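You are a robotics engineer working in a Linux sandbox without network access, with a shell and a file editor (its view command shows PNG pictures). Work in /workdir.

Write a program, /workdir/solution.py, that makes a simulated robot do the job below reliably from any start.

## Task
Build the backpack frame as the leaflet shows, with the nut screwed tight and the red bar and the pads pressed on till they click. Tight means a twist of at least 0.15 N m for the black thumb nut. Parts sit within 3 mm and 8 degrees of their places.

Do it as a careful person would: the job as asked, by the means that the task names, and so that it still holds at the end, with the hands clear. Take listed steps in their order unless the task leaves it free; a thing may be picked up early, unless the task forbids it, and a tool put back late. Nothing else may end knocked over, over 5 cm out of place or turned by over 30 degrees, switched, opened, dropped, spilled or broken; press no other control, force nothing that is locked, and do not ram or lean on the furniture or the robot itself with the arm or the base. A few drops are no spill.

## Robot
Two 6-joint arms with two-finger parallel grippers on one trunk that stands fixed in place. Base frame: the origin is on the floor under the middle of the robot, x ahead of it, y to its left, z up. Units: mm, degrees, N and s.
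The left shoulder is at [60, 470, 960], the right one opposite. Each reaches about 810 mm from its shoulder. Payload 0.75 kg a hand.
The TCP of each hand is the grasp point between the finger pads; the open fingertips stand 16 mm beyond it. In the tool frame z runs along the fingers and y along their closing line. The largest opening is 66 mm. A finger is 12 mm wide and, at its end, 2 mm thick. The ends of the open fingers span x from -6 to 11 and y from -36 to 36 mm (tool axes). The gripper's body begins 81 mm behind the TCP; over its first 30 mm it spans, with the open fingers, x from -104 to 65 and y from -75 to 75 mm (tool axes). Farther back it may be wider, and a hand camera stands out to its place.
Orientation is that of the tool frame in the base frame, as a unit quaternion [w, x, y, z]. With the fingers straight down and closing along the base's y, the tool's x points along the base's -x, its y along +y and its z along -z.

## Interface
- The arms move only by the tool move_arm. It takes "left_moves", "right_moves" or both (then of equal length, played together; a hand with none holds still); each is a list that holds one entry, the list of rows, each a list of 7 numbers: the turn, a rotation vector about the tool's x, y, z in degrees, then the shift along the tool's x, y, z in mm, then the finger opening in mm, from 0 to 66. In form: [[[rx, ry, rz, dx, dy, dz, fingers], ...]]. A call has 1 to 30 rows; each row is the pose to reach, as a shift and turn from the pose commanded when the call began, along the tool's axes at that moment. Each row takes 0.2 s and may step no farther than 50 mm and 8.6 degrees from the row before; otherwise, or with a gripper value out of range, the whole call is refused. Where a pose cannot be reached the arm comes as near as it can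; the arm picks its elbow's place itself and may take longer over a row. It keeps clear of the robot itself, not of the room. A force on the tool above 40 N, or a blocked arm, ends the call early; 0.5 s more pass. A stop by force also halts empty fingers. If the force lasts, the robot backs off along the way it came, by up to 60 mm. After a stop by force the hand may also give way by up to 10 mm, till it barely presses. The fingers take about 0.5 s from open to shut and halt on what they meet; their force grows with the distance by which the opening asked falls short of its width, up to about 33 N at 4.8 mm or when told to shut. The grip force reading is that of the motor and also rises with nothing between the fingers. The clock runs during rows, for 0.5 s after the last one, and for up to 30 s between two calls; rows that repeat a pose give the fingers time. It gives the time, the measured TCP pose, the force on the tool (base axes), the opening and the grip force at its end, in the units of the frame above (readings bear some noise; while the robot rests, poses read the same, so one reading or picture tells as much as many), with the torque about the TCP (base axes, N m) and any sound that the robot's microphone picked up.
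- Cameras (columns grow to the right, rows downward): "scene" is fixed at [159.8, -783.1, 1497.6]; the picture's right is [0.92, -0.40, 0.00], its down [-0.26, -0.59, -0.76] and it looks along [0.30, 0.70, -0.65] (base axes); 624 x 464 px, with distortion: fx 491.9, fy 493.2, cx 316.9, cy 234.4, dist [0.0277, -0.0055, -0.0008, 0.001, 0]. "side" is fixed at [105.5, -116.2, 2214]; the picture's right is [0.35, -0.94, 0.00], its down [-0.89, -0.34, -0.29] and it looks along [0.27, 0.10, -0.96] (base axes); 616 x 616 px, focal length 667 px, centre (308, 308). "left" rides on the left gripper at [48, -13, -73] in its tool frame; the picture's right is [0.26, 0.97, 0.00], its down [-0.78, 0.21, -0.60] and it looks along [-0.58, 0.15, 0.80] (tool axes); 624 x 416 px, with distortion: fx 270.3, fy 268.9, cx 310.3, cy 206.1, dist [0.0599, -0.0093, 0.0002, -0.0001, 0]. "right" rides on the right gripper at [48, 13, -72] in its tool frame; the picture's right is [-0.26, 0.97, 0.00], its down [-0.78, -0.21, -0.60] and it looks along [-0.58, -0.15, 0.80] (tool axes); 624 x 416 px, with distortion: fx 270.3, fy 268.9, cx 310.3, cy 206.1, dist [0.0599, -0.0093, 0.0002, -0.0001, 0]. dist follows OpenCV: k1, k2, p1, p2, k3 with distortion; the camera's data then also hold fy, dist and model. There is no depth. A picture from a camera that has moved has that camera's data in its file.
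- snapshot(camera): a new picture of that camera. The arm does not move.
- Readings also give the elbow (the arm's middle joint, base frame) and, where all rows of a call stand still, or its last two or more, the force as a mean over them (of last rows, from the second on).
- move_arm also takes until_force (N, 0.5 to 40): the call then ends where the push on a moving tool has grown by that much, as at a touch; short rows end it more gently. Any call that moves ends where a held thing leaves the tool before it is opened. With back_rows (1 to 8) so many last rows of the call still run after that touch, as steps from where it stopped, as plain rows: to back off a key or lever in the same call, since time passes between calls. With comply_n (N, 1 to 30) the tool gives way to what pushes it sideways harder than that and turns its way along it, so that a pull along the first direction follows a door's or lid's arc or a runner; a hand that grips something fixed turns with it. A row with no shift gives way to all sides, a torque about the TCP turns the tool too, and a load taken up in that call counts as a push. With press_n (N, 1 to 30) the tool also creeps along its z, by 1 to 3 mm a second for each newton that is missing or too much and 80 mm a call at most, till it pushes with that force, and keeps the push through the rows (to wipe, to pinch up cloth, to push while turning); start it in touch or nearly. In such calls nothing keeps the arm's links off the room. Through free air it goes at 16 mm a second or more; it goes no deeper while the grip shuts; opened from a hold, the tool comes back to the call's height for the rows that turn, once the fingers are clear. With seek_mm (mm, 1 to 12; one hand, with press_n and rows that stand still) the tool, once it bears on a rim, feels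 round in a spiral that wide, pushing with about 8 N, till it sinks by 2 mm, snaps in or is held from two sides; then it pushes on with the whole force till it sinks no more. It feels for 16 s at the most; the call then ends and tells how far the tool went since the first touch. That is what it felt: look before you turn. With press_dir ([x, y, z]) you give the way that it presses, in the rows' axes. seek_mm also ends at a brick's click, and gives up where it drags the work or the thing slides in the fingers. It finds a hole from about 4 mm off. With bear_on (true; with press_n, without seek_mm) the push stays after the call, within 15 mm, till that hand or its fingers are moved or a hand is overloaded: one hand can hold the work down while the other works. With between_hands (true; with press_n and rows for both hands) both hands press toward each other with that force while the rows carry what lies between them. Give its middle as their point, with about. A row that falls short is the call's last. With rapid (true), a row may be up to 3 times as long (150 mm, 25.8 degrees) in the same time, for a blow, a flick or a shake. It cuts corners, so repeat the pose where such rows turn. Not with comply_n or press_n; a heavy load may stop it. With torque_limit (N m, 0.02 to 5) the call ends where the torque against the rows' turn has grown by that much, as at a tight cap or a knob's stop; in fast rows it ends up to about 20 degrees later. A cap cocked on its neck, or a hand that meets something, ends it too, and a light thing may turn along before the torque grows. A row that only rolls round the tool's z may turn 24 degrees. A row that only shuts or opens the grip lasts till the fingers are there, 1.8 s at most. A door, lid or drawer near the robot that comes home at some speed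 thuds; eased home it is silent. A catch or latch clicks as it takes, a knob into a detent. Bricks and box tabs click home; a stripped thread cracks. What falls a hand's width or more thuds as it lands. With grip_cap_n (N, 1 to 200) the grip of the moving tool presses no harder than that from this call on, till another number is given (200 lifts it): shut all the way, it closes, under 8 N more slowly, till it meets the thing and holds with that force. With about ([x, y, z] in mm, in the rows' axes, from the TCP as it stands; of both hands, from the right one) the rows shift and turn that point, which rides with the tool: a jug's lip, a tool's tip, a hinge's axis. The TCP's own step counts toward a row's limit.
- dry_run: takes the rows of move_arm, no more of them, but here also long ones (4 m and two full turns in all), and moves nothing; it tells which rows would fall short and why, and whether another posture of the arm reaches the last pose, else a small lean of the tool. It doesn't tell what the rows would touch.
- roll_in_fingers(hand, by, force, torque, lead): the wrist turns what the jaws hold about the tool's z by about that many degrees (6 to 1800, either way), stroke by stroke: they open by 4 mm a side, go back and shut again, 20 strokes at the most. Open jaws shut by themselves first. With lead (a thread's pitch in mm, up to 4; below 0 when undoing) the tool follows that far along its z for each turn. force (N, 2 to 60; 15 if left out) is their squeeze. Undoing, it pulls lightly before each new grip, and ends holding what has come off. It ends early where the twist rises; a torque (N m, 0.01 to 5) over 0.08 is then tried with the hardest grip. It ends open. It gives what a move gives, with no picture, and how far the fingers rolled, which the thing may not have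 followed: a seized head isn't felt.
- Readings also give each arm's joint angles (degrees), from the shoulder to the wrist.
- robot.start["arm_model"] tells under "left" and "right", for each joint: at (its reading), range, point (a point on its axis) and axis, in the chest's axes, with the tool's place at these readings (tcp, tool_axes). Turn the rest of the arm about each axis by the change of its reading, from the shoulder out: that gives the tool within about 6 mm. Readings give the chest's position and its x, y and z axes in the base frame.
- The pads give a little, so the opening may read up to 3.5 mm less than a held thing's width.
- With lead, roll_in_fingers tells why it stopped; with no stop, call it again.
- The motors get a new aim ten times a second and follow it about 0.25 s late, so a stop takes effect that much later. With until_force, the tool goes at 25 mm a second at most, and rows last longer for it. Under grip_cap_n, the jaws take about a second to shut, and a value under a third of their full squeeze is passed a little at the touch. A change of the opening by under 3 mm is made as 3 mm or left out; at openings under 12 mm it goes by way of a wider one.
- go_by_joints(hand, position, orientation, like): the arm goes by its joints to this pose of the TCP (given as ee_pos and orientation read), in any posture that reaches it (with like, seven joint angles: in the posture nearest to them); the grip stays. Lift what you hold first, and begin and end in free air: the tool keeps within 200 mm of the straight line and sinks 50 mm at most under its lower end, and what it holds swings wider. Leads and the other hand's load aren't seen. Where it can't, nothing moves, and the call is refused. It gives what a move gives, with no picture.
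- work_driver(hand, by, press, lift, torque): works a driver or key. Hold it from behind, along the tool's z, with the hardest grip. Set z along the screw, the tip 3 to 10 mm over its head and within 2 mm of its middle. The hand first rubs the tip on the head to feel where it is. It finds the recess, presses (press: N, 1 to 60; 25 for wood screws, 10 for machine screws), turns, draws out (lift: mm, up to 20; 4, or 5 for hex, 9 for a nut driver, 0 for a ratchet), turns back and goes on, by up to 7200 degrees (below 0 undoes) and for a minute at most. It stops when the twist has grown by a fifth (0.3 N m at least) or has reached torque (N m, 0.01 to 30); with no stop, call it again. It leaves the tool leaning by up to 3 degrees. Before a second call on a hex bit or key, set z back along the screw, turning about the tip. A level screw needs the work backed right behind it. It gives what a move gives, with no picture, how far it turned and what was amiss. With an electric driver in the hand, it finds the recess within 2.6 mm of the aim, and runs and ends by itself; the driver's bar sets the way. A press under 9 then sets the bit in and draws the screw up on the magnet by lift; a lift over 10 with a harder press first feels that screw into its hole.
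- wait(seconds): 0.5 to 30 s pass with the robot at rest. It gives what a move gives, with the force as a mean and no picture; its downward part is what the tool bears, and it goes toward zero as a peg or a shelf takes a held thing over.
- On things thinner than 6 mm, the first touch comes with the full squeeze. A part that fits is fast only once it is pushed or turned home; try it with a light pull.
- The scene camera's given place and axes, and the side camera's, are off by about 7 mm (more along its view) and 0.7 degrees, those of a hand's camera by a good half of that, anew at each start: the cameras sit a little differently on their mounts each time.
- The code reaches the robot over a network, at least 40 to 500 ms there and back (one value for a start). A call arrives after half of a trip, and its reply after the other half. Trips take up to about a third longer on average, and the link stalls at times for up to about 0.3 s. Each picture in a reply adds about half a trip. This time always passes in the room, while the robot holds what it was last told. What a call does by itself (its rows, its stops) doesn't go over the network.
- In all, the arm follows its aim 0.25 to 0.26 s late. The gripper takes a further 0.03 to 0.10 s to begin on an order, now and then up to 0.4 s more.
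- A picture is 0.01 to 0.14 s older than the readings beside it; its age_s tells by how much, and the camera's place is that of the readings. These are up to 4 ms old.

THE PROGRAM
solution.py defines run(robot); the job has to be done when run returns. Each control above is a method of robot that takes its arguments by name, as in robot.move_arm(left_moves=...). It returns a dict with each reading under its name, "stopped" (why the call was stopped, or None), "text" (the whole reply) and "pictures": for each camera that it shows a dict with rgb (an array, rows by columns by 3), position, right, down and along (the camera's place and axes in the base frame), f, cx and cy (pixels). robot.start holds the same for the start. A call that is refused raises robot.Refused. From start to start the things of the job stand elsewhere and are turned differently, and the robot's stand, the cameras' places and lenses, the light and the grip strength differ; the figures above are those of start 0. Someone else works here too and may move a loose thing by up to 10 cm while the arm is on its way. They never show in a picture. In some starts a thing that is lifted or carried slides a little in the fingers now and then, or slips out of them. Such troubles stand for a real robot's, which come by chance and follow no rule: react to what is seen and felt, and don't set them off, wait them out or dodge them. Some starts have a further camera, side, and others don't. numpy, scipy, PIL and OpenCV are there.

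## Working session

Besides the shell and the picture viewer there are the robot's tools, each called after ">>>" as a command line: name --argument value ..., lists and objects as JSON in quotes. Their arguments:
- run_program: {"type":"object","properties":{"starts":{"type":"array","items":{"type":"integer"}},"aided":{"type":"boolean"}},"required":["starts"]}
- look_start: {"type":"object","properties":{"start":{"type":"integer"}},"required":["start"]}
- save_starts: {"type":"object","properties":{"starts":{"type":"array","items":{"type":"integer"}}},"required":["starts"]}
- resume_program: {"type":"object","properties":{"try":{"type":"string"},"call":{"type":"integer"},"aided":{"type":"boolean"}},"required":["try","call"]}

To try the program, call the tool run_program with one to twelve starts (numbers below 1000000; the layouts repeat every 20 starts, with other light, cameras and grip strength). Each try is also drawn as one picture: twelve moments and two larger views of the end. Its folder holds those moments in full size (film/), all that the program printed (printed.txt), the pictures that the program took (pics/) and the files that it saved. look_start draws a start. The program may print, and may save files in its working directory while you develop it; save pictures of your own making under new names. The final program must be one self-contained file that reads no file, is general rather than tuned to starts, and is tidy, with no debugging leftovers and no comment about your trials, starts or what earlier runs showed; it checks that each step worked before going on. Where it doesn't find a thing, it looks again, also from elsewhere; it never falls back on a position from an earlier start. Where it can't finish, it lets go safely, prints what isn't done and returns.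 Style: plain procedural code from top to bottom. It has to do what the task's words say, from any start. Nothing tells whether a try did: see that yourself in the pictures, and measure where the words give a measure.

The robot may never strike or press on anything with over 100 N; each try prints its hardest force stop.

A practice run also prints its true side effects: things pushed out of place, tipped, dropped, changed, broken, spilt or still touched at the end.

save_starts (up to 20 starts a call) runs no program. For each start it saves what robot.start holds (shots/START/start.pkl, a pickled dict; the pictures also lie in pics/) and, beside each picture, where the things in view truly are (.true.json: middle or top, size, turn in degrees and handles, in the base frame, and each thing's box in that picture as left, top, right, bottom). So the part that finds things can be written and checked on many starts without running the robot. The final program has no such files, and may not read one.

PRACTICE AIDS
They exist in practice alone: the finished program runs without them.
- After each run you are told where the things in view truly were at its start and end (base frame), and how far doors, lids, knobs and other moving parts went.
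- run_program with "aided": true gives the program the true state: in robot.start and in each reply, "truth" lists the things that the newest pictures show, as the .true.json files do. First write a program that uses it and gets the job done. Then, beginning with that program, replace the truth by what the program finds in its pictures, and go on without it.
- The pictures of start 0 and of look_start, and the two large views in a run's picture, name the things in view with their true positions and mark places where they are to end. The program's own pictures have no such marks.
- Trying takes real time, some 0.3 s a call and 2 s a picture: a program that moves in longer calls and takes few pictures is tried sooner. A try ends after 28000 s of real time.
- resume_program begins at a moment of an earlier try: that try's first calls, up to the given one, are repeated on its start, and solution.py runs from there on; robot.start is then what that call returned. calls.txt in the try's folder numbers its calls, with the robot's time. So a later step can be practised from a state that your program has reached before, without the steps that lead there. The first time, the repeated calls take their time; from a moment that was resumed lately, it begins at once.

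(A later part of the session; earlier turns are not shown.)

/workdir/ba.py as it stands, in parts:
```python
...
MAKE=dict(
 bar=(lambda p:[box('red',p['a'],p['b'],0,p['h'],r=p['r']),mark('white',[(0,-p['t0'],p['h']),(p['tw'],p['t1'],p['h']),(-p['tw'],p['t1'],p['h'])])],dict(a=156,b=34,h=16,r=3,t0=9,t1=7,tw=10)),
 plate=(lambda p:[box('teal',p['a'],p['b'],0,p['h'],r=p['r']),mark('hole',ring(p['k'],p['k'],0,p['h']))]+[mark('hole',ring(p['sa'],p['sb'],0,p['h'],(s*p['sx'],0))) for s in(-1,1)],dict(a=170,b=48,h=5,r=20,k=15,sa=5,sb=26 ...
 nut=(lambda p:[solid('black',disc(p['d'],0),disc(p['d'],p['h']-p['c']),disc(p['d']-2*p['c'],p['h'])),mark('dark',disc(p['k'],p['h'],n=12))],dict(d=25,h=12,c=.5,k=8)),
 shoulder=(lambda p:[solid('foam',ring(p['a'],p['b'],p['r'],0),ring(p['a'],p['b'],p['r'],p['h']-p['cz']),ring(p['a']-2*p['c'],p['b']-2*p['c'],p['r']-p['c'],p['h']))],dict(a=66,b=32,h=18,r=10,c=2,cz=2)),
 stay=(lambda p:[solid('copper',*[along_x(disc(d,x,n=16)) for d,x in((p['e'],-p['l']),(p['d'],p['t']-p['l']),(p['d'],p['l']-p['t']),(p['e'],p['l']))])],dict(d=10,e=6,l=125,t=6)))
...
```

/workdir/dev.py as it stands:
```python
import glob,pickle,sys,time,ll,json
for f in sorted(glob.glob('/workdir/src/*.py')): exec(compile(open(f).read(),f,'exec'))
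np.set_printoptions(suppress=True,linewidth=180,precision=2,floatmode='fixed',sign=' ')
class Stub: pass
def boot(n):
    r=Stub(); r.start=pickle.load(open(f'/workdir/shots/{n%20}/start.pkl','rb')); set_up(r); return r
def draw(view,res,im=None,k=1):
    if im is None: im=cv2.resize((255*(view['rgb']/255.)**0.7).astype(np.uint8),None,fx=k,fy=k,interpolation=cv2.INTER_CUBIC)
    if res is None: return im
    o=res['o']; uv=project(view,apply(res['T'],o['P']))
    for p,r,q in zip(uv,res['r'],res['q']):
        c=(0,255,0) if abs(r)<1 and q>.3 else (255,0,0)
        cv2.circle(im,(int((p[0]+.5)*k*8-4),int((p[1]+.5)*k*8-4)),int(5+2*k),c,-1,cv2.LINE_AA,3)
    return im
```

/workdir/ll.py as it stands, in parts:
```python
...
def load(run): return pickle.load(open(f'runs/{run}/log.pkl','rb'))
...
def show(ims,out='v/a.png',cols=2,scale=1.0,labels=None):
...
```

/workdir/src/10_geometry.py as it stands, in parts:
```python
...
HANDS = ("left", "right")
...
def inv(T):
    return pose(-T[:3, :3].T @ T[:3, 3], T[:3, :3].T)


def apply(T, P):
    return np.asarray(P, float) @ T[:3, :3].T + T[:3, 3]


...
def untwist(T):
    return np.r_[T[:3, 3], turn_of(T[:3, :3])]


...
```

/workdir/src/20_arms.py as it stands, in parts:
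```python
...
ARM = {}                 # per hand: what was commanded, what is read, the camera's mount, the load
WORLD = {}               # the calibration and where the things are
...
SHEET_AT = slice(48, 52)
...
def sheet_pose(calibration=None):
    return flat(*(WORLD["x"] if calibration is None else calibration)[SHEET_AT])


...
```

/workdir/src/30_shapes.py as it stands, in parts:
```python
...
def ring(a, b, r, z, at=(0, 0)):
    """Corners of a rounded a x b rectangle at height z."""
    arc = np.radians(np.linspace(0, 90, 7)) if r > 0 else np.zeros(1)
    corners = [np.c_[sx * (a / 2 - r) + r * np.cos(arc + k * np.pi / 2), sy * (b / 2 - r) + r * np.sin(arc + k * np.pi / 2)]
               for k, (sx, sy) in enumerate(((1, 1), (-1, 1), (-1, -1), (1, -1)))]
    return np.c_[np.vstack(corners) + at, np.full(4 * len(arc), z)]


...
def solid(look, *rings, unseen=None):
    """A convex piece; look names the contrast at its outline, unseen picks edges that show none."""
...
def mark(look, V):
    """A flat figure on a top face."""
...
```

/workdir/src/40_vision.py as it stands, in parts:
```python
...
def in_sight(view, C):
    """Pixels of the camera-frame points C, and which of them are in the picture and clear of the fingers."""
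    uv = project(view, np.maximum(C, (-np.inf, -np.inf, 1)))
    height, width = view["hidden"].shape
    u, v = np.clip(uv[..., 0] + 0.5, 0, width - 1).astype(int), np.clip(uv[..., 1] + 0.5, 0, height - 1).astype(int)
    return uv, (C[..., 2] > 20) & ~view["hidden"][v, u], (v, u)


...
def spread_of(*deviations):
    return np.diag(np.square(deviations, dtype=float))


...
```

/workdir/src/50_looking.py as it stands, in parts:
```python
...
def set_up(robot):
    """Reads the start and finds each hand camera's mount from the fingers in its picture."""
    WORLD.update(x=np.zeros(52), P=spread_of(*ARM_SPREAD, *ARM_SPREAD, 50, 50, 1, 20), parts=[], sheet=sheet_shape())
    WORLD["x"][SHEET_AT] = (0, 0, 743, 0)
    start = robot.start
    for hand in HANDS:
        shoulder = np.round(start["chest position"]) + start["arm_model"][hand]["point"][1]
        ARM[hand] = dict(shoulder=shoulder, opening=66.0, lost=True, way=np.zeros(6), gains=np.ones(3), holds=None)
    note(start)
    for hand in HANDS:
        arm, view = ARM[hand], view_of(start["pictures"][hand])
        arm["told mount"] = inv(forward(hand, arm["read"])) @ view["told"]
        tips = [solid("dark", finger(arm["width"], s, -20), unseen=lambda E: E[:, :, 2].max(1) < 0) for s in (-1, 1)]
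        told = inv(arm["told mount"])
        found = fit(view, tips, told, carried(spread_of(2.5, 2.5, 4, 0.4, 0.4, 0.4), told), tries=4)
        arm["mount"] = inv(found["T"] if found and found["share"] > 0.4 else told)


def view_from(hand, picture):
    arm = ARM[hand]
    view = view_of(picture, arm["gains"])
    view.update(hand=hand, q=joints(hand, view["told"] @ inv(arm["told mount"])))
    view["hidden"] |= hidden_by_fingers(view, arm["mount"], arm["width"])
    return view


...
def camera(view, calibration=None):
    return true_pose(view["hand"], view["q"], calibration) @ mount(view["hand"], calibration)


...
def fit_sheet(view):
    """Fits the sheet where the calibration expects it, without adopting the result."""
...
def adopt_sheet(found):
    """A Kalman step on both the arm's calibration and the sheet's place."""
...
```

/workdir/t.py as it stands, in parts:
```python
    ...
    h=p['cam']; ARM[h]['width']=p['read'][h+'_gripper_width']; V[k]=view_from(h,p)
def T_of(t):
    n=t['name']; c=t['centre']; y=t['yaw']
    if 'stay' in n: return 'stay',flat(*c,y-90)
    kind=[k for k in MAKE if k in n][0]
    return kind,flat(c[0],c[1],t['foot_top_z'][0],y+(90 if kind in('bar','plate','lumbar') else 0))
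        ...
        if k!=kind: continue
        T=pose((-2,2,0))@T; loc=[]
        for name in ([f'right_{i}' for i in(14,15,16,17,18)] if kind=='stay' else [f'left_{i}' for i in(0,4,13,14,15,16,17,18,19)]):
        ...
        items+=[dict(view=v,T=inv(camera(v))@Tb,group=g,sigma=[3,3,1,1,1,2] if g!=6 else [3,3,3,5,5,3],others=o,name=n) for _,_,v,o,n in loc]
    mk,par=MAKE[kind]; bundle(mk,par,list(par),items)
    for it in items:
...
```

View /workdir/v/a.png

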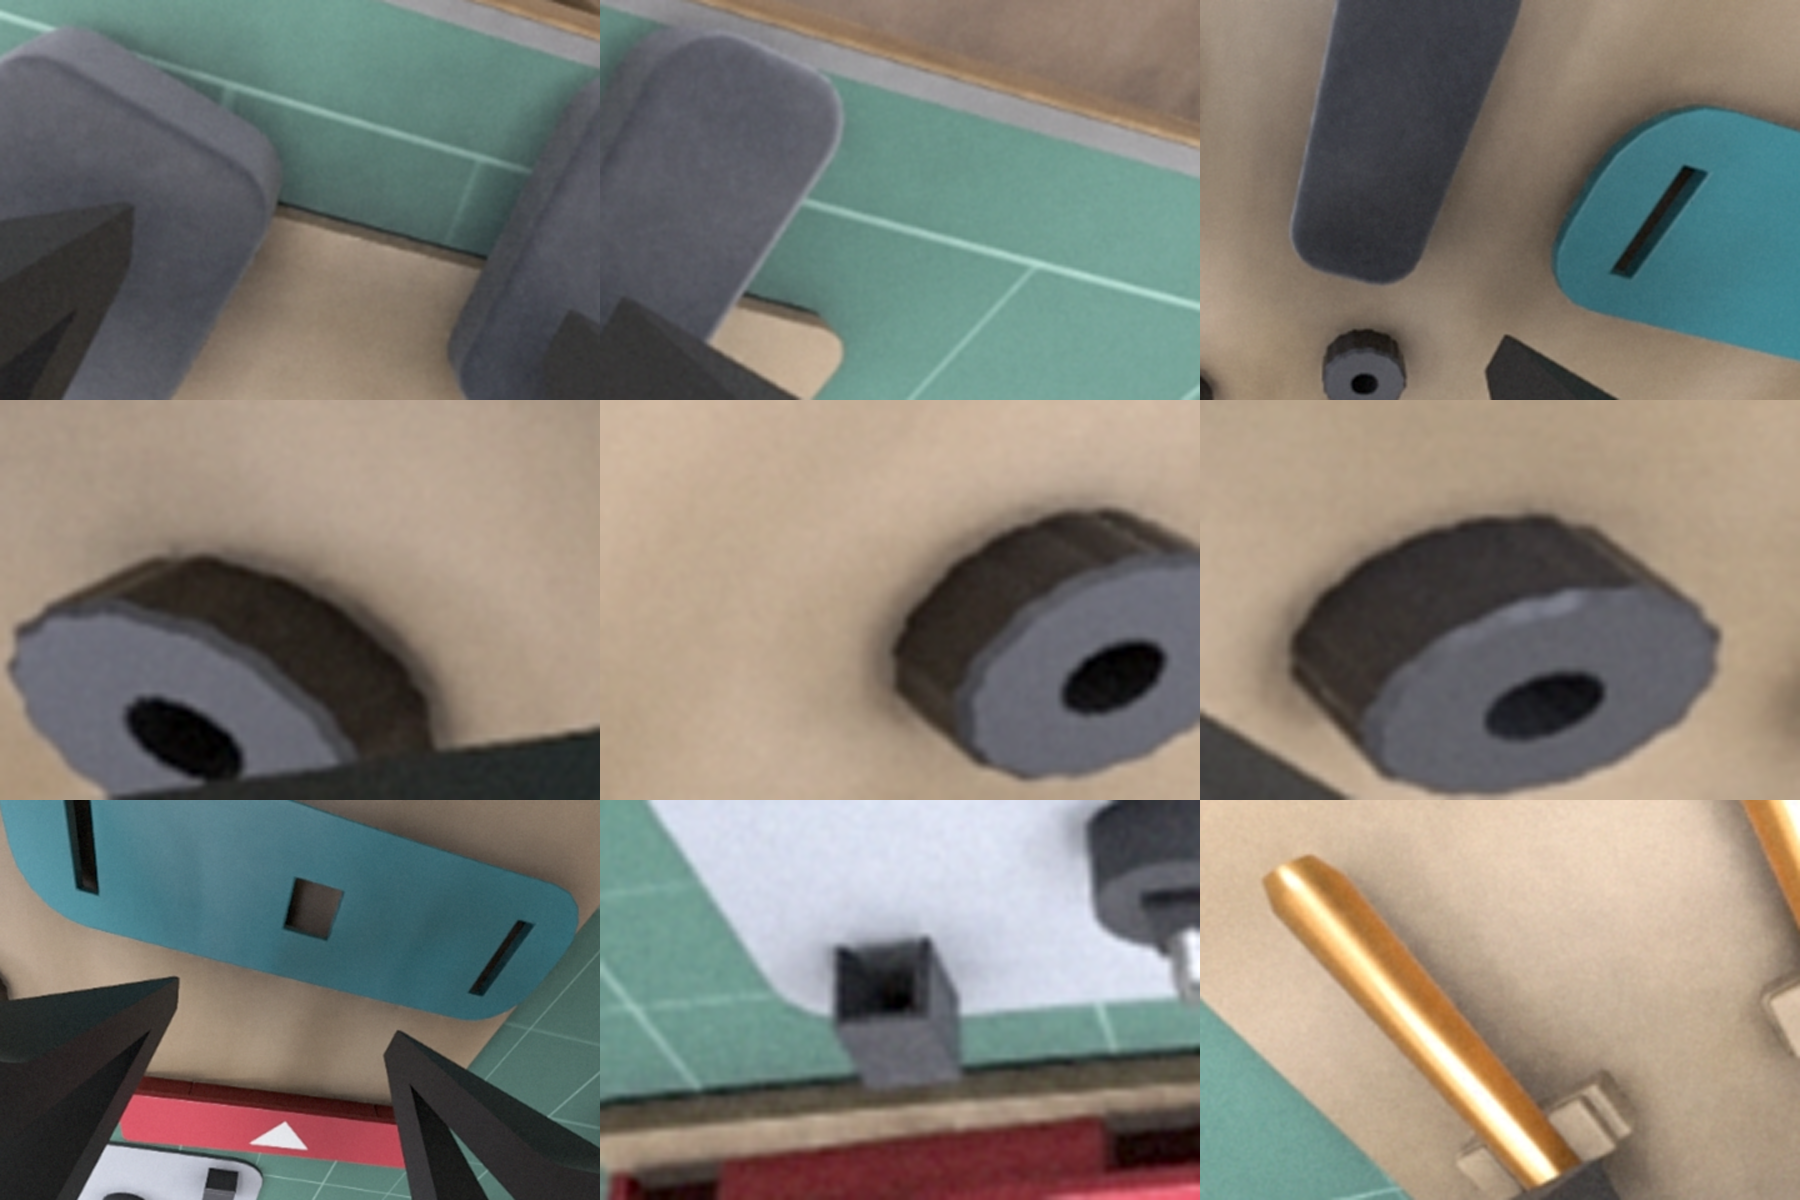

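```bash
cd /workdir && sed -i "s/if k in n\]\[0\]/if k in n.split()][0]/" t.py && python t.py | tail -n +20 | grep -v "^\(plate\|nut\|shoulder\|stay\|lumbar\) "
```

```text
inl 0.877 rms 0.319
a=154.16(0.20), b=32.74(0.09), h=13.27(0.13), r=4.05(0.24), t0=10.06(0.11), t1=9.70(0.11), tw=16.03(0.20)
{0: array([ 548.75,  243.78,  750.79])}
inl 0.988 rms 0.222
a=169.57(0.16), b=47.57(0.05), h=4.22(0.08), r=18.01(0.10), k=15.30(0.06), sa=6.25(0.04), sb=26.08(0.10), sx=65.99(0.06)
{0: array([ 532.05,  349.12,  756.74])}
inl 1.0 rms 0.215
d=25.39(0.07), h=11.07(0.09), c=1.09(0.09), k=8.51(0.07)
{0: array([ 415.06,  285.47,  748.79])}
inl 0.898 rms 0.317
a=65.09(0.13), b=31.03(0.09), h=16.38(0.61), r=9.38(0.13), c=1.98(0.82), cz=2.09(0.61)
{0: array([ 400.57,  352.19,  748.92]), 1: array([ 310.05,  342.06,  747.01])}
inl 0.944 rms 0.303
d=9.68(0.02), e=9.36(0.18), l=123.07(0.21), t=5.50(1.37)
{0: array([ 501.43, -362.52,  761.03]), 1: array([ 515.96, -420.81,  761.09])}
inl 0.856 rms 0.345
a=73.85(0.21), b=45.64(0.15), h=19.89(0.50), r=9.95(0.18), c=2.24(0.54), cz=2.97(0.51)
{0: array([ 332.29,  253.21,  749.17])}
```

View /workdir/v/a.png

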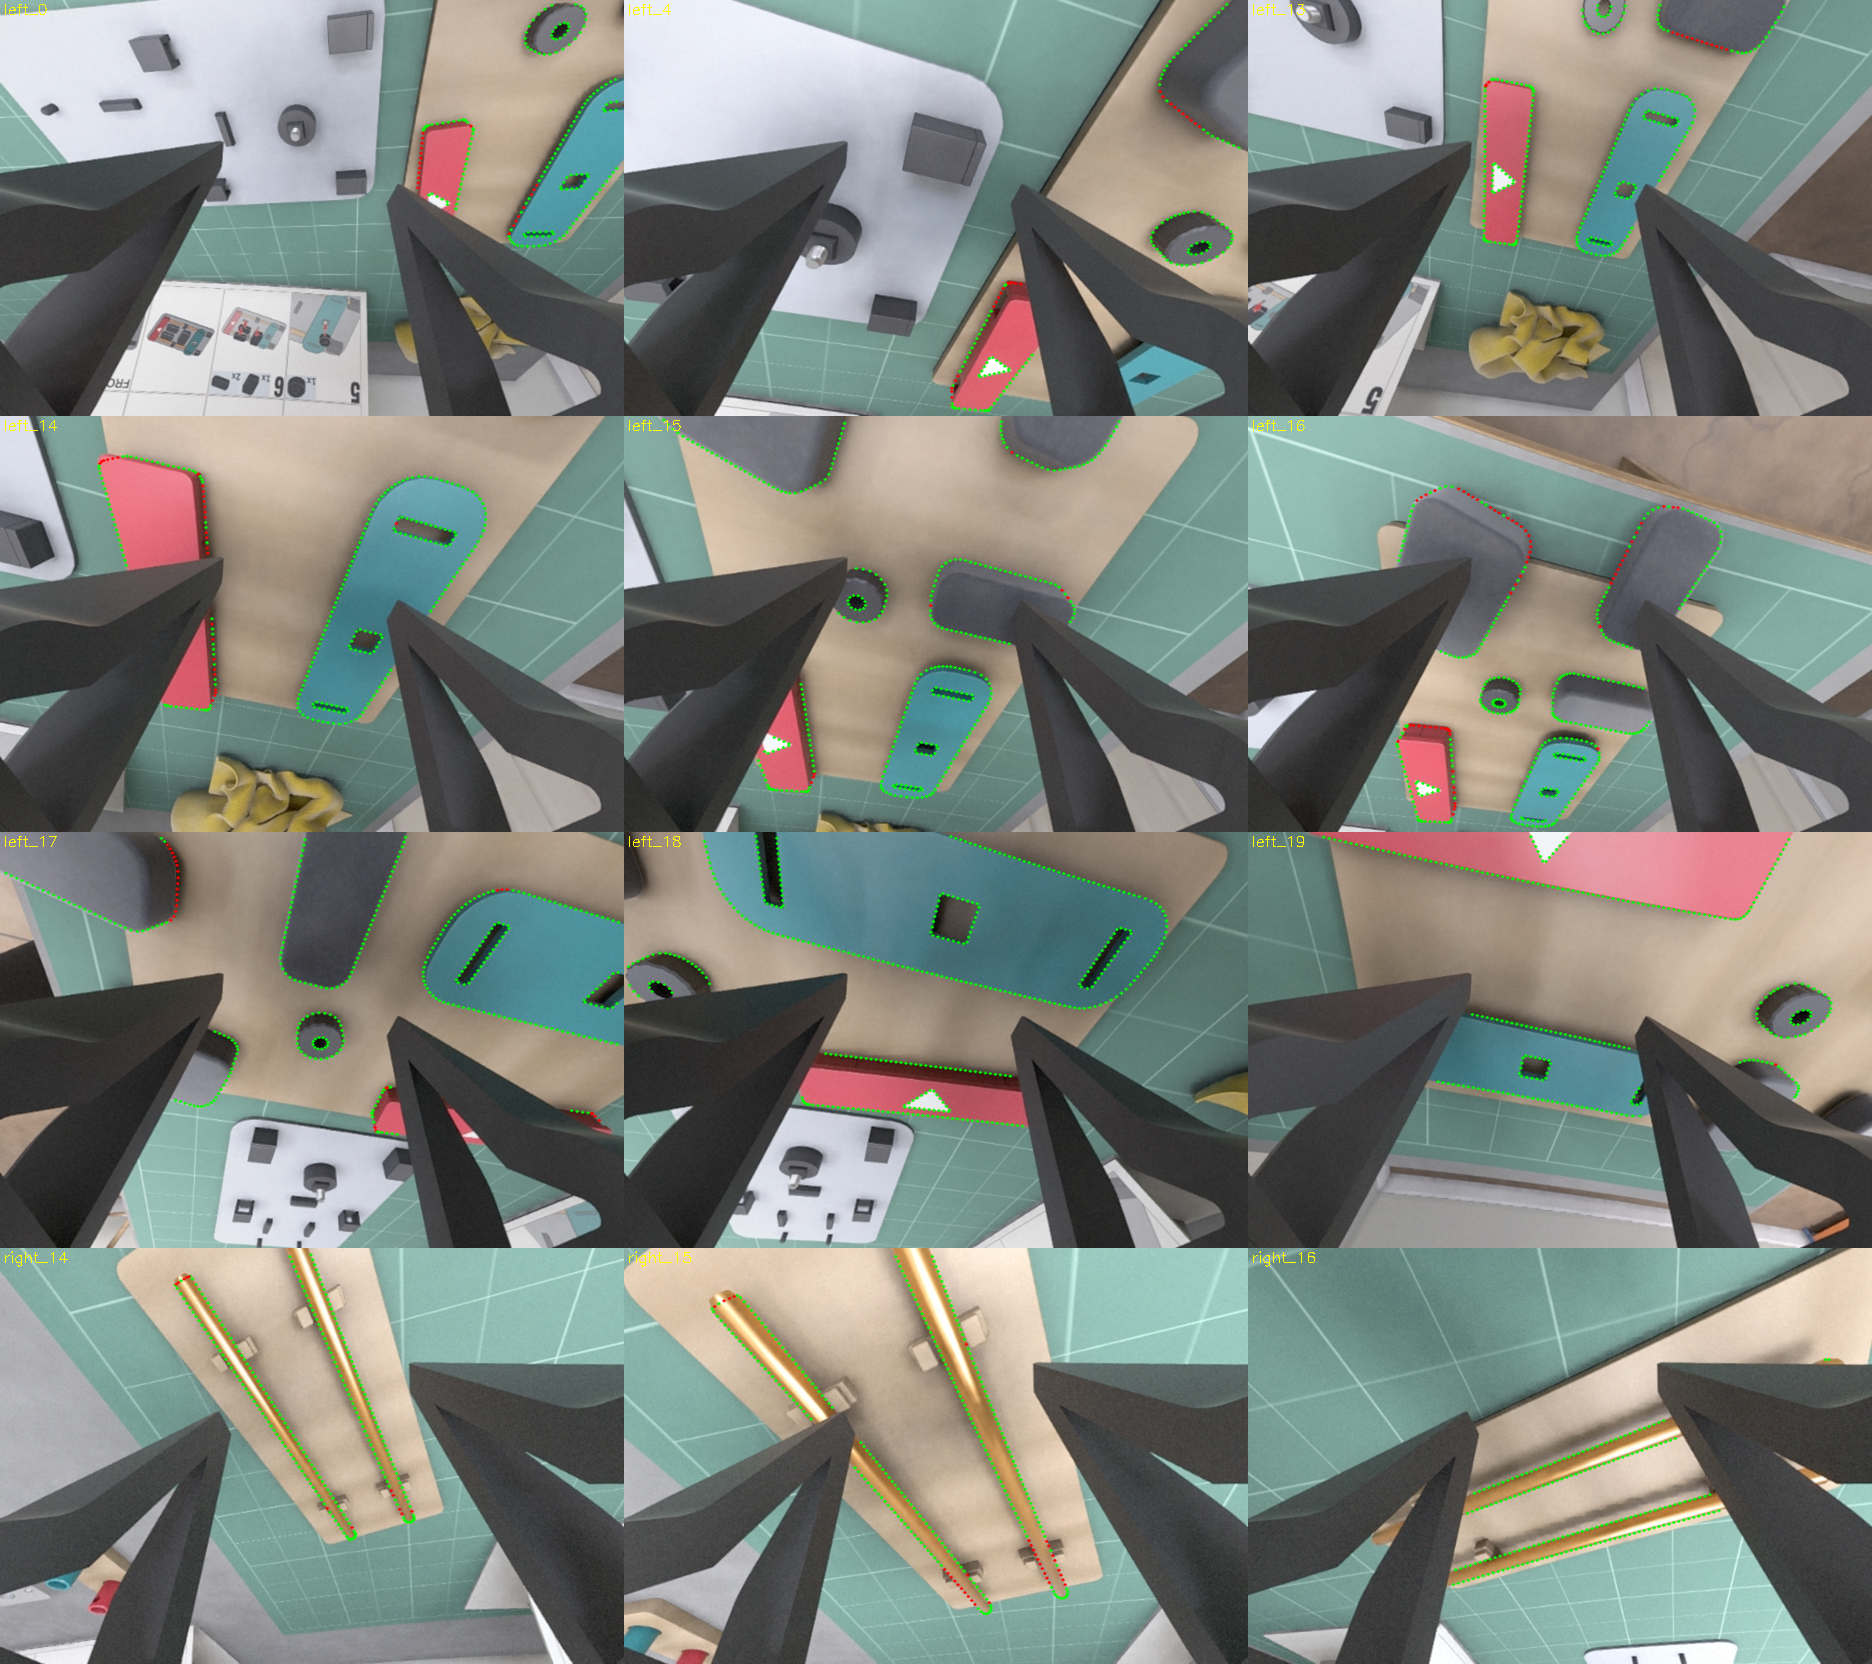

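```bash
cd /workdir && cat >> ba.py <<'E'
def bar_top(p): return np.vstack([ring(p['a'],p['b'],0,p['h'])[:2],ring(p['a'],p['b'],p['r'],p['h'])[14:]])
MAKE['bar']=(lambda p:[mark('red',bar_top(p)),box(None,p['a']-2,p['b']-2,0,p['h']-.1),mark('white',[(0,-p['t0'],p['h']),(p['tw'],p['t1'],p['h']),(-p['tw'],p['t1'],p['h'])])],dict(a=156,b=34,h=16,r=5,t0=10,t1=10,tw=16))
def pad(p):
    R=lambda c,z:ring(p['a']-2*c,p['b']-2*c,p['r']-c,z)
    return [solid('foam',R(p['e'],0),R(0,p['ez']),R(0,p['h']-p['c']),R(.3*p['c'],p['h']-.3*p['c']),R(p['c'],p['h']))]
MAKE['shoulder']=(pad,dict(a=66,b=32,h=18,r=10,c=3,e=1,ez=3)); MAKE['lumbar']=(pad,dict(a=74,b=46,h=22,r=10,c=3,e=1,ez=3))
MAKE['stay']=(MAKE['stay'][0],dict(d=10,e=7,l=125,t=4))
FIX=dict(bar=['h'],plate=['h'],nut=['h'],shoulder=['h'],lumbar=['h'],stay=['l'])
E
sed -i "s/bundle(mk,par,list(par),items)/bundle(mk,par,[k for k in par if k not in FIX[kind]],items,psig=1.5)/; s/T=pose((-2,2,0))@T/T=pose((2,-1,0))@T/" t.py && python t.py | tail -n +11 | grep -v "^\(bar\|plate\|nut\|shoulder\|stay\|lumbar\) "
```

```text
inl 0.935 rms 0.337
a=157.00(0.19), b=34.24(0.06), r=4.81(0.25), t0=10.84(0.12), t1=10.02(0.13), tw=16.02(0.22)
{0: array([ 548.98,  243.55,  746.64])}
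inl 0.986 rms 0.268
a=169.22(0.15), b=47.43(0.04), r=18.03(0.10), k=15.31(0.06), sa=6.25(0.04), sb=25.97(0.12), sx=65.94(0.06)
{0: array([ 532.05,  349.29,  756.05])}
inl 0.96 rms 0.404
d=25.06(0.07), c=1.10(0.10), k=8.46(0.08)
{0: array([ 415.12,  285.34,  748.02])}
inl 0.881 rms 0.285
a=65.24(0.13), b=31.25(0.09), r=9.52(0.13), c=2.23(0.35), e=2.04(0.25), ez=2.78(0.28)
{0: array([ 400.56,  352.15,  746.91]), 1: array([ 310.19,  341.84,  745.10])}
inl 0.953 rms 0.291
d=9.67(0.02), e=6.84(0.22), t=3.12(0.23)
{0: array([ 502.71, -362.22,  760.99]), 1: array([ 515.78, -420.81,  761.14])}
inl 0.834 rms 0.321
a=73.81(0.22), b=45.77(0.16), r=10.16(0.18), c=3.38(0.41), e=1.72(0.22), ez=2.70(0.33)
{0: array([ 332.24,  253.09,  747.29])}
```

```bash
cd /workdir && cp t.py fitparts.py && for g in 1.6 2.2; do sed "s/^def T_of/for v in V.values(): v['colour']=(v['colour']**$g).astype(np.float32)\ndef T_of/" fitparts.py > t.py; echo gamma $g; python t.py | tail -n +11 | grep -v "^\(bar\|plate\|nut\|shoulder\|stay\|lumbar\) "; done
```

```text
gamma 1.6
inl 0.977 rms 0.245
a=156.08(0.17), b=33.74(0.06), r=4.14(0.23), t0=10.66(0.11), t1=9.77(0.13), tw=15.74(0.20)
{0: array([ 548.90,  243.44,  747.10])}
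inl 0.965 rms 0.292
a=169.07(0.15), b=47.42(0.05), r=17.87(0.11), k=15.50(0.06), sa=6.41(0.04), sb=26.12(0.10), sx=65.89(0.06)
{0: array([ 532.02,  349.32,  756.12])}
inl 0.963 rms 0.382
d=25.16(0.07), c=1.08(0.10), k=8.68(0.08)
{0: array([ 415.12,  285.33,  747.99])}
inl 0.876 rms 0.285
a=65.33(0.13), b=31.34(0.09), r=9.57(0.13), c=2.24(0.36), e=2.00(0.24), ez=2.77(0.27)
{0: array([ 400.63,  352.12,  746.90]), 1: array([ 310.20,  341.86,  745.10])}
inl 0.883 rms 0.336
d=9.91(0.02), e=7.14(0.23), t=3.20(0.24)
{0: array([ 502.69, -362.02,  760.83]), 1: array([ 515.67, -420.72,  761.06])}
inl 0.84 rms 0.319
a=73.85(0.22), b=45.78(0.16), r=10.12(0.19), c=3.34(0.41), e=1.64(0.23), ez=2.60(0.35)
{0: array([ 332.25,  253.13,  747.33])}
gamma 2.2
inl 0.994 rms 0.283
a=155.86(0.17), b=33.59(0.06), r=3.90(0.25), t0=10.76(0.11), t1=9.59(0.13), tw=15.57(0.21)
{0: array([ 548.88,  243.32,  747.27])}
inl 0.932 rms 0.295
a=169.05(0.16), b=47.44(0.05), r=17.65(0.12), k=15.63(0.06), sa=6.54(0.04), sb=26.26(0.09), sx=65.90(0.06)
{0: array([ 532.01,  349.34,  756.15])}
inl 0.97 rms 0.372
d=25.28(0.07), c=1.10(0.10), k=8.81(0.08)
{0: array([ 415.12,  285.34,  747.99])}
inl 0.871 rms 0.276
a=65.40(0.13), b=31.41(0.09), r=9.61(0.13), c=2.26(0.36), e=1.86(0.24), ez=2.74(0.27)
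{0: array([ 400.63,  352.11,  746.94]), 1: array([ 310.22,  341.87,  745.11])}
inl 0.733 rms 0.394
d=10.12(0.02), e=7.90(0.23), t=2.87(0.30)
{0: array([ 504.88, -361.12,  760.67]), 1: array([ 515.47, -420.66,  760.86])}
inl 0.817 rms 0.296
a=73.95(0.25), b=45.92(0.17), r=10.17(0.23), c=3.18(0.42), e=1.67(0.24), ez=2.64(0.46)
{0: array([ 332.21,  253.22,  747.25])}
```

```bash
cd /workdir && cat > t.py <<'E'
exec(open('dev.py').read())
ims=[]
for n in range(20):
    r=boot(n); print(n,r.start['left_ee_pos'],r.start['right_ee_pos'],[untwist(inv(ARM[h]['told mount'])@ARM[h]['mount']) for h in HANDS])
    ims+=[r.start['pictures'][h]['rgb'][:300] for h in HANDS]
ll.show(ims,cols=6,scale=.5)
E
python t.py
```

```text
0 [349.1, 331.1, 1063.1] [288.4, -10.9, 1043.3] [array([ 1.93, -1.10, -6.82, -0.18,  0.04,  0.02]), array([ 2.73,  0.91, -4.36, -0.09,  0.01, -0.21])]
1 [351.5, 225.0, 1055.2] [282.6, -55.4, 1040.9] [array([-0.48, -3.48, 11.90,  0.08, -0.14,  0.03]), array([-0.92,  0.35,  0.88, -0.06, -0.14,  0.05])]
2 [365.2, 294.5, 1012.9] [283.9, -50.4, 1045.9] [array([-0.13, -2.32, -0.51,  0.15,  0.01, -0.01]), array([-1.61, -0.35,  0.34,  0.30, -0.02, -0.11])]
3 [355.6, 266.8, 1029.5] [285.3, -37.8, 1054.1] [array([ 1.81,  3.58,  3.01,  0.06,  0.03,  0.59]), array([ 2.00, -0.07, -0.02, -0.17,  0.08,  0.37])]
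4 [383.3, 275.1, 1013.2] [333.7, -112.2, 1009.3] [array([-6.33,  1.50,  3.08,  0.04,  0.09, -0.35]), array([ 1.17,  4.46, -3.34,  0.08,  0.03, -0.21])]
5 [435.5, 365.0, 1050.8] [351.4, -28.1, 1001.6] [array([-2.65, -3.02,  2.62, -0.12,  0.06,  0.09]), array([ 0.08,  1.63,  3.67,  0.13,  0.40, -0.15])]
6 [414.3, 347.9, 1062.4] [348.9, -47.2, 985.4] [array([-2.30, -2.55,  6.28,  0.07, -0.27, -0.20]), array([ 1.25, -0.82,  4.50, -0.25,  0.08,  0.27])]
7 [450.5, 364.6, 995.9] [276.4, -82.6, 1051.5] [array([ 3.44,  2.50,  3.60, -0.17,  0.00,  0.34]), array([-0.16, -2.10,  1.41, -0.26,  0.17, -0.25])]
8 [329.6, 256.4, 1041.9] [349.2, -42.2, 1000.1] [array([-2.30,  5.50,  0.81, -0.05,  0.13, -0.16]), array([ 2.18,  0.85, -4.00, -0.11,  0.26, -0.34])]
9 [443.1, 279.3, 998.1] [349.8, -44.3, 990.4] [array([-1.26,  0.13, -4.12, -0.01, -0.09, -0.00]), array([-1.50, -1.00, -2.11, -0.15, -0.02, -0.06])]
10 [352.3, 325.4, 1044.6] [281.1, -61.1, 1043.5] [array([ 0.61, -2.96, -2.76, -0.10,  0.09, -0.08]), array([-0.93,  2.55,  4.12, -0.34, -0.02, -0.03])]
11 [332.1, 342.8, 1010.2] [287.9, 14.9, 990.1] [array([-3.63, -0.69, -4.92,  0.23, -0.09,  0.29]), array([-3.27, -2.20,  1.78, -0.13, -0.15,  0.10])]
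12 [362.4, 206.6, 1051.5] [346.4, -61.6, 1023.0] [array([-5.23, -0.56,  2.82,  0.05, -0.31,  0.02]), array([-3.19,  0.15, -4.97, -0.25, -0.01, -0.01])]
13 [375.3, 241.4, 992.5] [280.9, -63.1, 948.0] [array([-0.19, -3.33, 10.79, -0.15, -0.19,  0.16]), array([ 1.99,  1.67,  1.67, -0.02,  0.24, -0.02])]
14 [436.6, 306.6, 1014.5] [286.7, -30.7, 1054.2] [array([-1.57, -1.07,  4.26,  0.01,  0.15, -0.42]), array([-0.65, -1.74,  8.24,  0.09, -0.18,  0.14])]
15 [322.8, 424.9, 1024.2] [351.0, -27.9, 984.6] [array([-1.46,  2.53,  0.50, -0.31,  0.08, -0.22]), array([-0.20,  2.58, -2.45, -0.16, -0.02, -0.05])]
16 [402.1, 353.7, 970.4] [344.8, -72.3, 1014.4] [array([ -4.69,  -2.19, -14.56,  -0.04,  -0.15,   0.17]), array([-0.19, -3.38,  2.77, -0.03, -0.18,  0.14])]
17 [356.1, 217.8, 1022.5] [348.9, -46.8, 1016.0] [array([-2.03,  0.61, -7.35,  0.03, -0.02, -0.04]), array([-1.48,  2.77, -9.17, -0.08, -0.23, -0.38])]
18 [355.4, 456.1, 997.8] [352.4, 2.5, 970.7] [array([ 1.25, -0.41,  9.43, -0.24,  0.13, -0.38]), array([-1.86, -8.11,  0.10,  0.01, -0.15, -0.04])]
19 [364.8, 411.1, 989.4] [287.9, -3.7, 1006.0] [array([ 0.85,  6.07, -4.91, -0.21,  0.07,  0.02]), array([ 1.70, -0.19, -1.50, -0.25, -0.11, -0.15])]
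```

View /workdir/v/a.png

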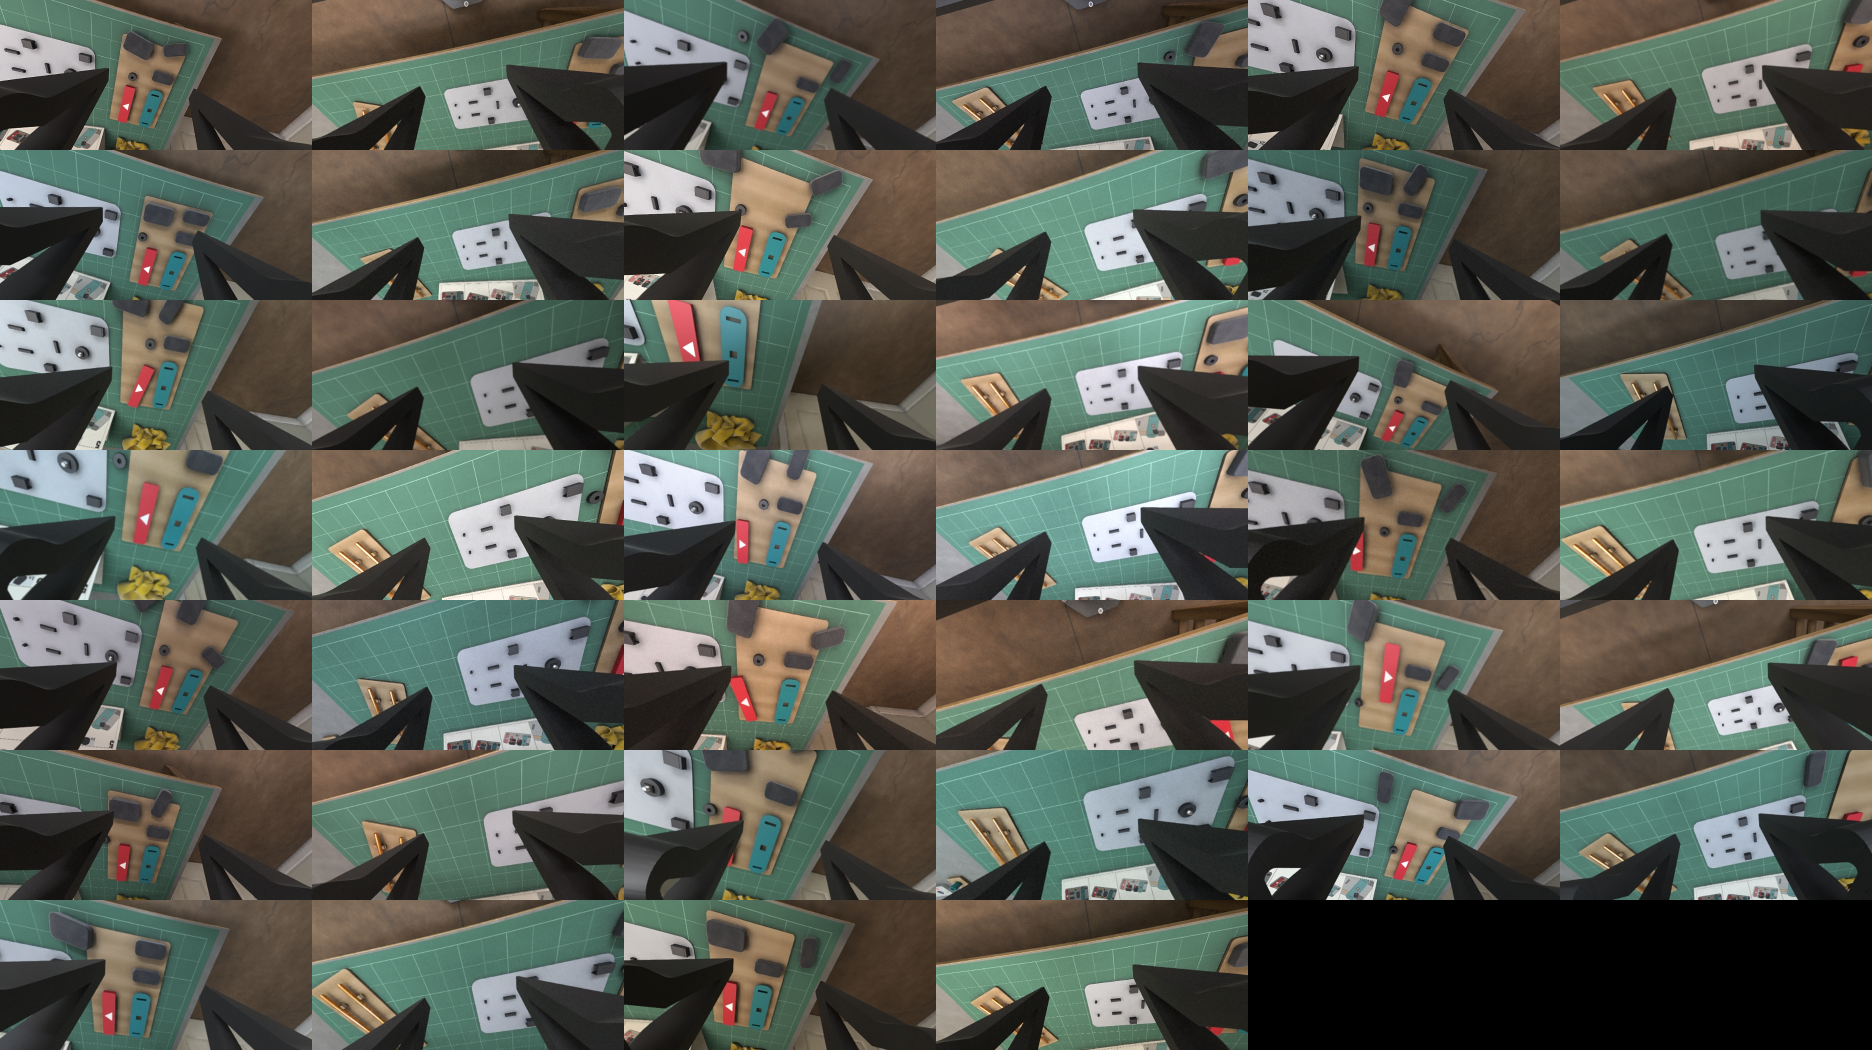

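```bash
cd /workdir && sed -i 's/spread_of(2.5, 2.5, 4, 0.4, 0.4, 0.4)/spread_of(3.5, 3.5, 7, 0.4, 0.4, 0.4)/' src/50_looking.py && cat >> dev.py <<'E'
def truth(n): return json.load(open(glob.glob(f'/workdir/shots/{n%20}/pics/*scene*.true.json')[0]))['things']
E
cat > t.py <<'E'
exec(open('dev.py').read())
def lc(c): return np.array([np.log(c[0]/c[1]),np.log(c[2]/c[1]),c.mean()])
for n in range(20):
    r=boot(n); tr=truth(n); S=[t for t in tr if 'sheet' in t['name']][0]['centre']
    WORLD['x'][SHEET_AT]=(*S[:2],743,-90); WORLD['P'][SHEET_AT,SHEET_AT]=spread_of(1,1,1,.5)
    for h in HANDS:
        v=view_from(h,r.start['pictures'][h]); f=fit_sheet(v); ok=adopt_sheet(f)
        if not ok: print(n,h,'--',f and (f['met'],f['share'])); continue
        C=inv(camera(v))
        def col(P):
            uv,vis,ix=in_sight(v,apply(C,P)); 
            return lc(np.median(v['colour'][ix][vis],0)) if vis.sum()>3 else np.full(3,np.nan)
        g=np.random.default_rng(0).uniform(-1,1,(300,3))*[1,1,0]
        s=col(apply(sheet_pose(),g*[140,80,0])); out=[s,col(apply(sheet_pose(),g*[140,30,0]+[40,-130,-3]))-s*[1,1,0]]
        for key,d in (('pad board',[100,30,0]),('lumbar',[12,12,0]),('hip',[15,15,0]),('top bar',[8,8,0])) if h=='left' else ():
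            t=[t for t in tr if key in t['name']][0]
            out.append(col(g*d+[*t['centre'][:2],t['foot_top_z'][1]]+np.array([50 if key in('hip','top bar') else 0,0,0])*.6)-s*[1,1,0])
        print(n,h[0],round(f['met']),round(f['share'],2),*out)
E
python t.py
```

```text
0 l 105 1.0 [ 0.02  0.02  1.25] [-0.37 -0.18  0.71] [ 0.19 -0.28  0.72] [ 0.01  0.00  0.40] [-0.92  0.02  0.60] [ 1.23  0.12  0.68]
0 r 124 1.0 [ 0.01  0.01  1.02] [-0.36 -0.18  0.60]
1 l 140 1.0 [-0.02  0.06  1.23] [-0.38 -0.17  0.71] [ 0.21 -0.27  0.68] [ 0.02  0.01  0.40] [-0.95  0.01  0.57] [ 1.30  0.14  0.64]
1 r 114 1.0 [-0.01  0.07  1.01] [-0.37 -0.18  0.61]
2 l 141 1.0 [ 0.01  0.03  1.09] [ nan  nan  nan] [ 0.19 -0.29  0.63] [ 0.02  0.02  0.42] [-0.95  0.03  0.53] [ 1.30  0.13  0.58]
2 r 159 0.99 [ 0.05  0.00  0.94] [-0.36 -0.19  0.57]
3 l 119 1.0 [-0.06  0.08  1.11] [-0.38 -0.18  0.66] [ 0.21 -0.28  0.66] [ 0.01  0.03  0.38] [-0.98  0.02  0.59] [ 1.30  0.14  0.62]
3 r 116 1.0 [-0.03  0.04  0.95] [-0.37 -0.18  0.55]
4 l 89 1.0 [ 0.02  0.01  1.25] [-0.36 -0.16  0.70] [ 0.17 -0.27  0.81] [ 0.01  0.02  0.46] [-0.96  0.02  0.67] [ 1.20  0.11  0.72]
4 r 131 0.98 [-0.03  0.04  1.01] [-0.36 -0.17  0.59]
5 l 115 1.0 [-0.05  0.07  1.08] [-0.38 -0.18  0.60] [ 0.19 -0.29  0.61] [-0.01  0.01  0.34] [-0.98  0.01  0.54] [ 1.28  0.12  0.58]
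5 r 101 1.0 [-0.03  0.04  0.99] [-0.38 -0.18  0.57]
6 l 148 1.0 [-0.05  0.03  1.04] [ nan  nan  nan] [ 0.27 -0.24  0.56] [ 0.01  0.03  0.33] [-0.89  0.02  0.53] [ 1.21  0.10  0.59]
6 r 149 1.0 [ 0.01  0.01  1.02] [-0.39 -0.16  0.58]
7 left -- (np.float64(29.3851919147926), np.float64(1.0))
7 r 153 0.99 [ 0.00  0.05  1.07] [-0.35 -0.17  0.68]
8 l 91 1.0 [-0.01  0.04  1.24] [-0.37 -0.18  0.82] [ 0.20 -0.28  0.75] [ 0.01  0.01  0.47] [-0.97  0.02  0.60] [ 1.29  0.13  0.68]
8 r 106 0.98 [-0.10  0.09  1.04] [-0.39 -0.18  0.59]
9 l 126 1.0 [-0.11  0.07  1.11] [ nan  nan  nan] [ 0.20 -0.27  0.68] [ nan  nan  nan] [-0.94  0.02  0.59] [ 1.22  0.12  0.62]
9 r 187 0.98 [ 0.00  0.02  0.97] [-0.35 -0.17  0.58]
10 l 156 1.0 [-0.02  0.07  1.17] [-0.34 -0.16  0.78] [ 0.17 -0.24  0.75] [ 0.01  0.02  0.48] [-0.83  0.03  0.59] [ 1.18  0.14  0.63]
10 r 154 0.99 [-0.03  0.07  1.07] [-0.35 -0.16  0.69]
11 l 94 1.0 [ 0.01  0.03  1.27] [-0.38 -0.19  0.67] [ 0.18 -0.28  0.79] [ 0.03  0.01  0.39] [-0.99  0.01  0.65] [ 1.25  0.10  0.74]
11 r 171 0.98 [-0.02  0.02  0.95] [-0.36 -0.18  0.54]
12 l 183 1.0 [ 0.01  0.05  0.99] [-0.38 -0.17  0.54] [ 0.21 -0.29  0.57] [ 0.01  0.02  0.33] [-0.96  0.02  0.47] [ 1.30  0.13  0.53]
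12 r 188 0.98 [-0.05  0.09  0.94] [-0.38 -0.17  0.55]
13 l 80 0.99 [ 0.07 -0.01  1.26] [-0.37 -0.18  0.74] [ 0.18 -0.29  0.86] [ 0.02  0.01  0.49] [-0.99  0.02  0.65] [ 1.27  0.10  0.72]
13 r 138 0.98 [ 0.05  0.00  1.30] [-0.36 -0.19  0.77]
14 left -- (np.float64(41.77122004158211), np.float64(0.508168316335578))
14 r 126 0.99 [-0.01  0.04  1.09] [-0.36 -0.17  0.65]
15 l 36 1.0 [ 0.01  0.04  0.77] [-0.37 -0.18  0.70] [ 0.17 -0.30  0.67] [ 0.03  0.03  0.42] [-0.94  0.03  0.56] [ 1.32  0.13  0.62]
15 r 118 1.0 [ 0.03  0.03  1.00] [-0.36 -0.19  0.60]
16 l 97 0.99 [-0.03  0.04  1.32] [ nan  nan  nan] [ 0.16 -0.25  0.82] [-0.00  0.02  0.46] [-0.89 -0.00  0.67] [ nan  nan  nan]
16 r 215 0.98 [-0.09  0.06  0.88] [-0.38 -0.18  0.52]
17 l 135 1.0 [-0.05  0.08  1.05] [-0.37 -0.18  0.62] [ 0.20 -0.29  0.71] [ 0.01  0.02  0.44] [-1.05  0.03  0.58] [ 1.34  0.16  0.60]
17 r 165 0.99 [-0.08  0.08  0.98] [-0.37 -0.18  0.58]
18 left -- (np.float64(25.0), np.float64(1.0))
18 r 165 1.0 [-0.04  0.05  1.01] [-0.38 -0.18  0.58]
19 l 46 1.0 [ 0.03 -0.02  1.47] [-0.38 -0.18  0.84] [ 0.20 -0.26  0.85] [ 0.02  0.00  0.48] [-0.86  0.00  0.67] [ 1.24  0.09  0.78]
19 r 107 1.0 [ 0.03 -0.01  1.00] [-0.39 -0.19  0.62]
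```

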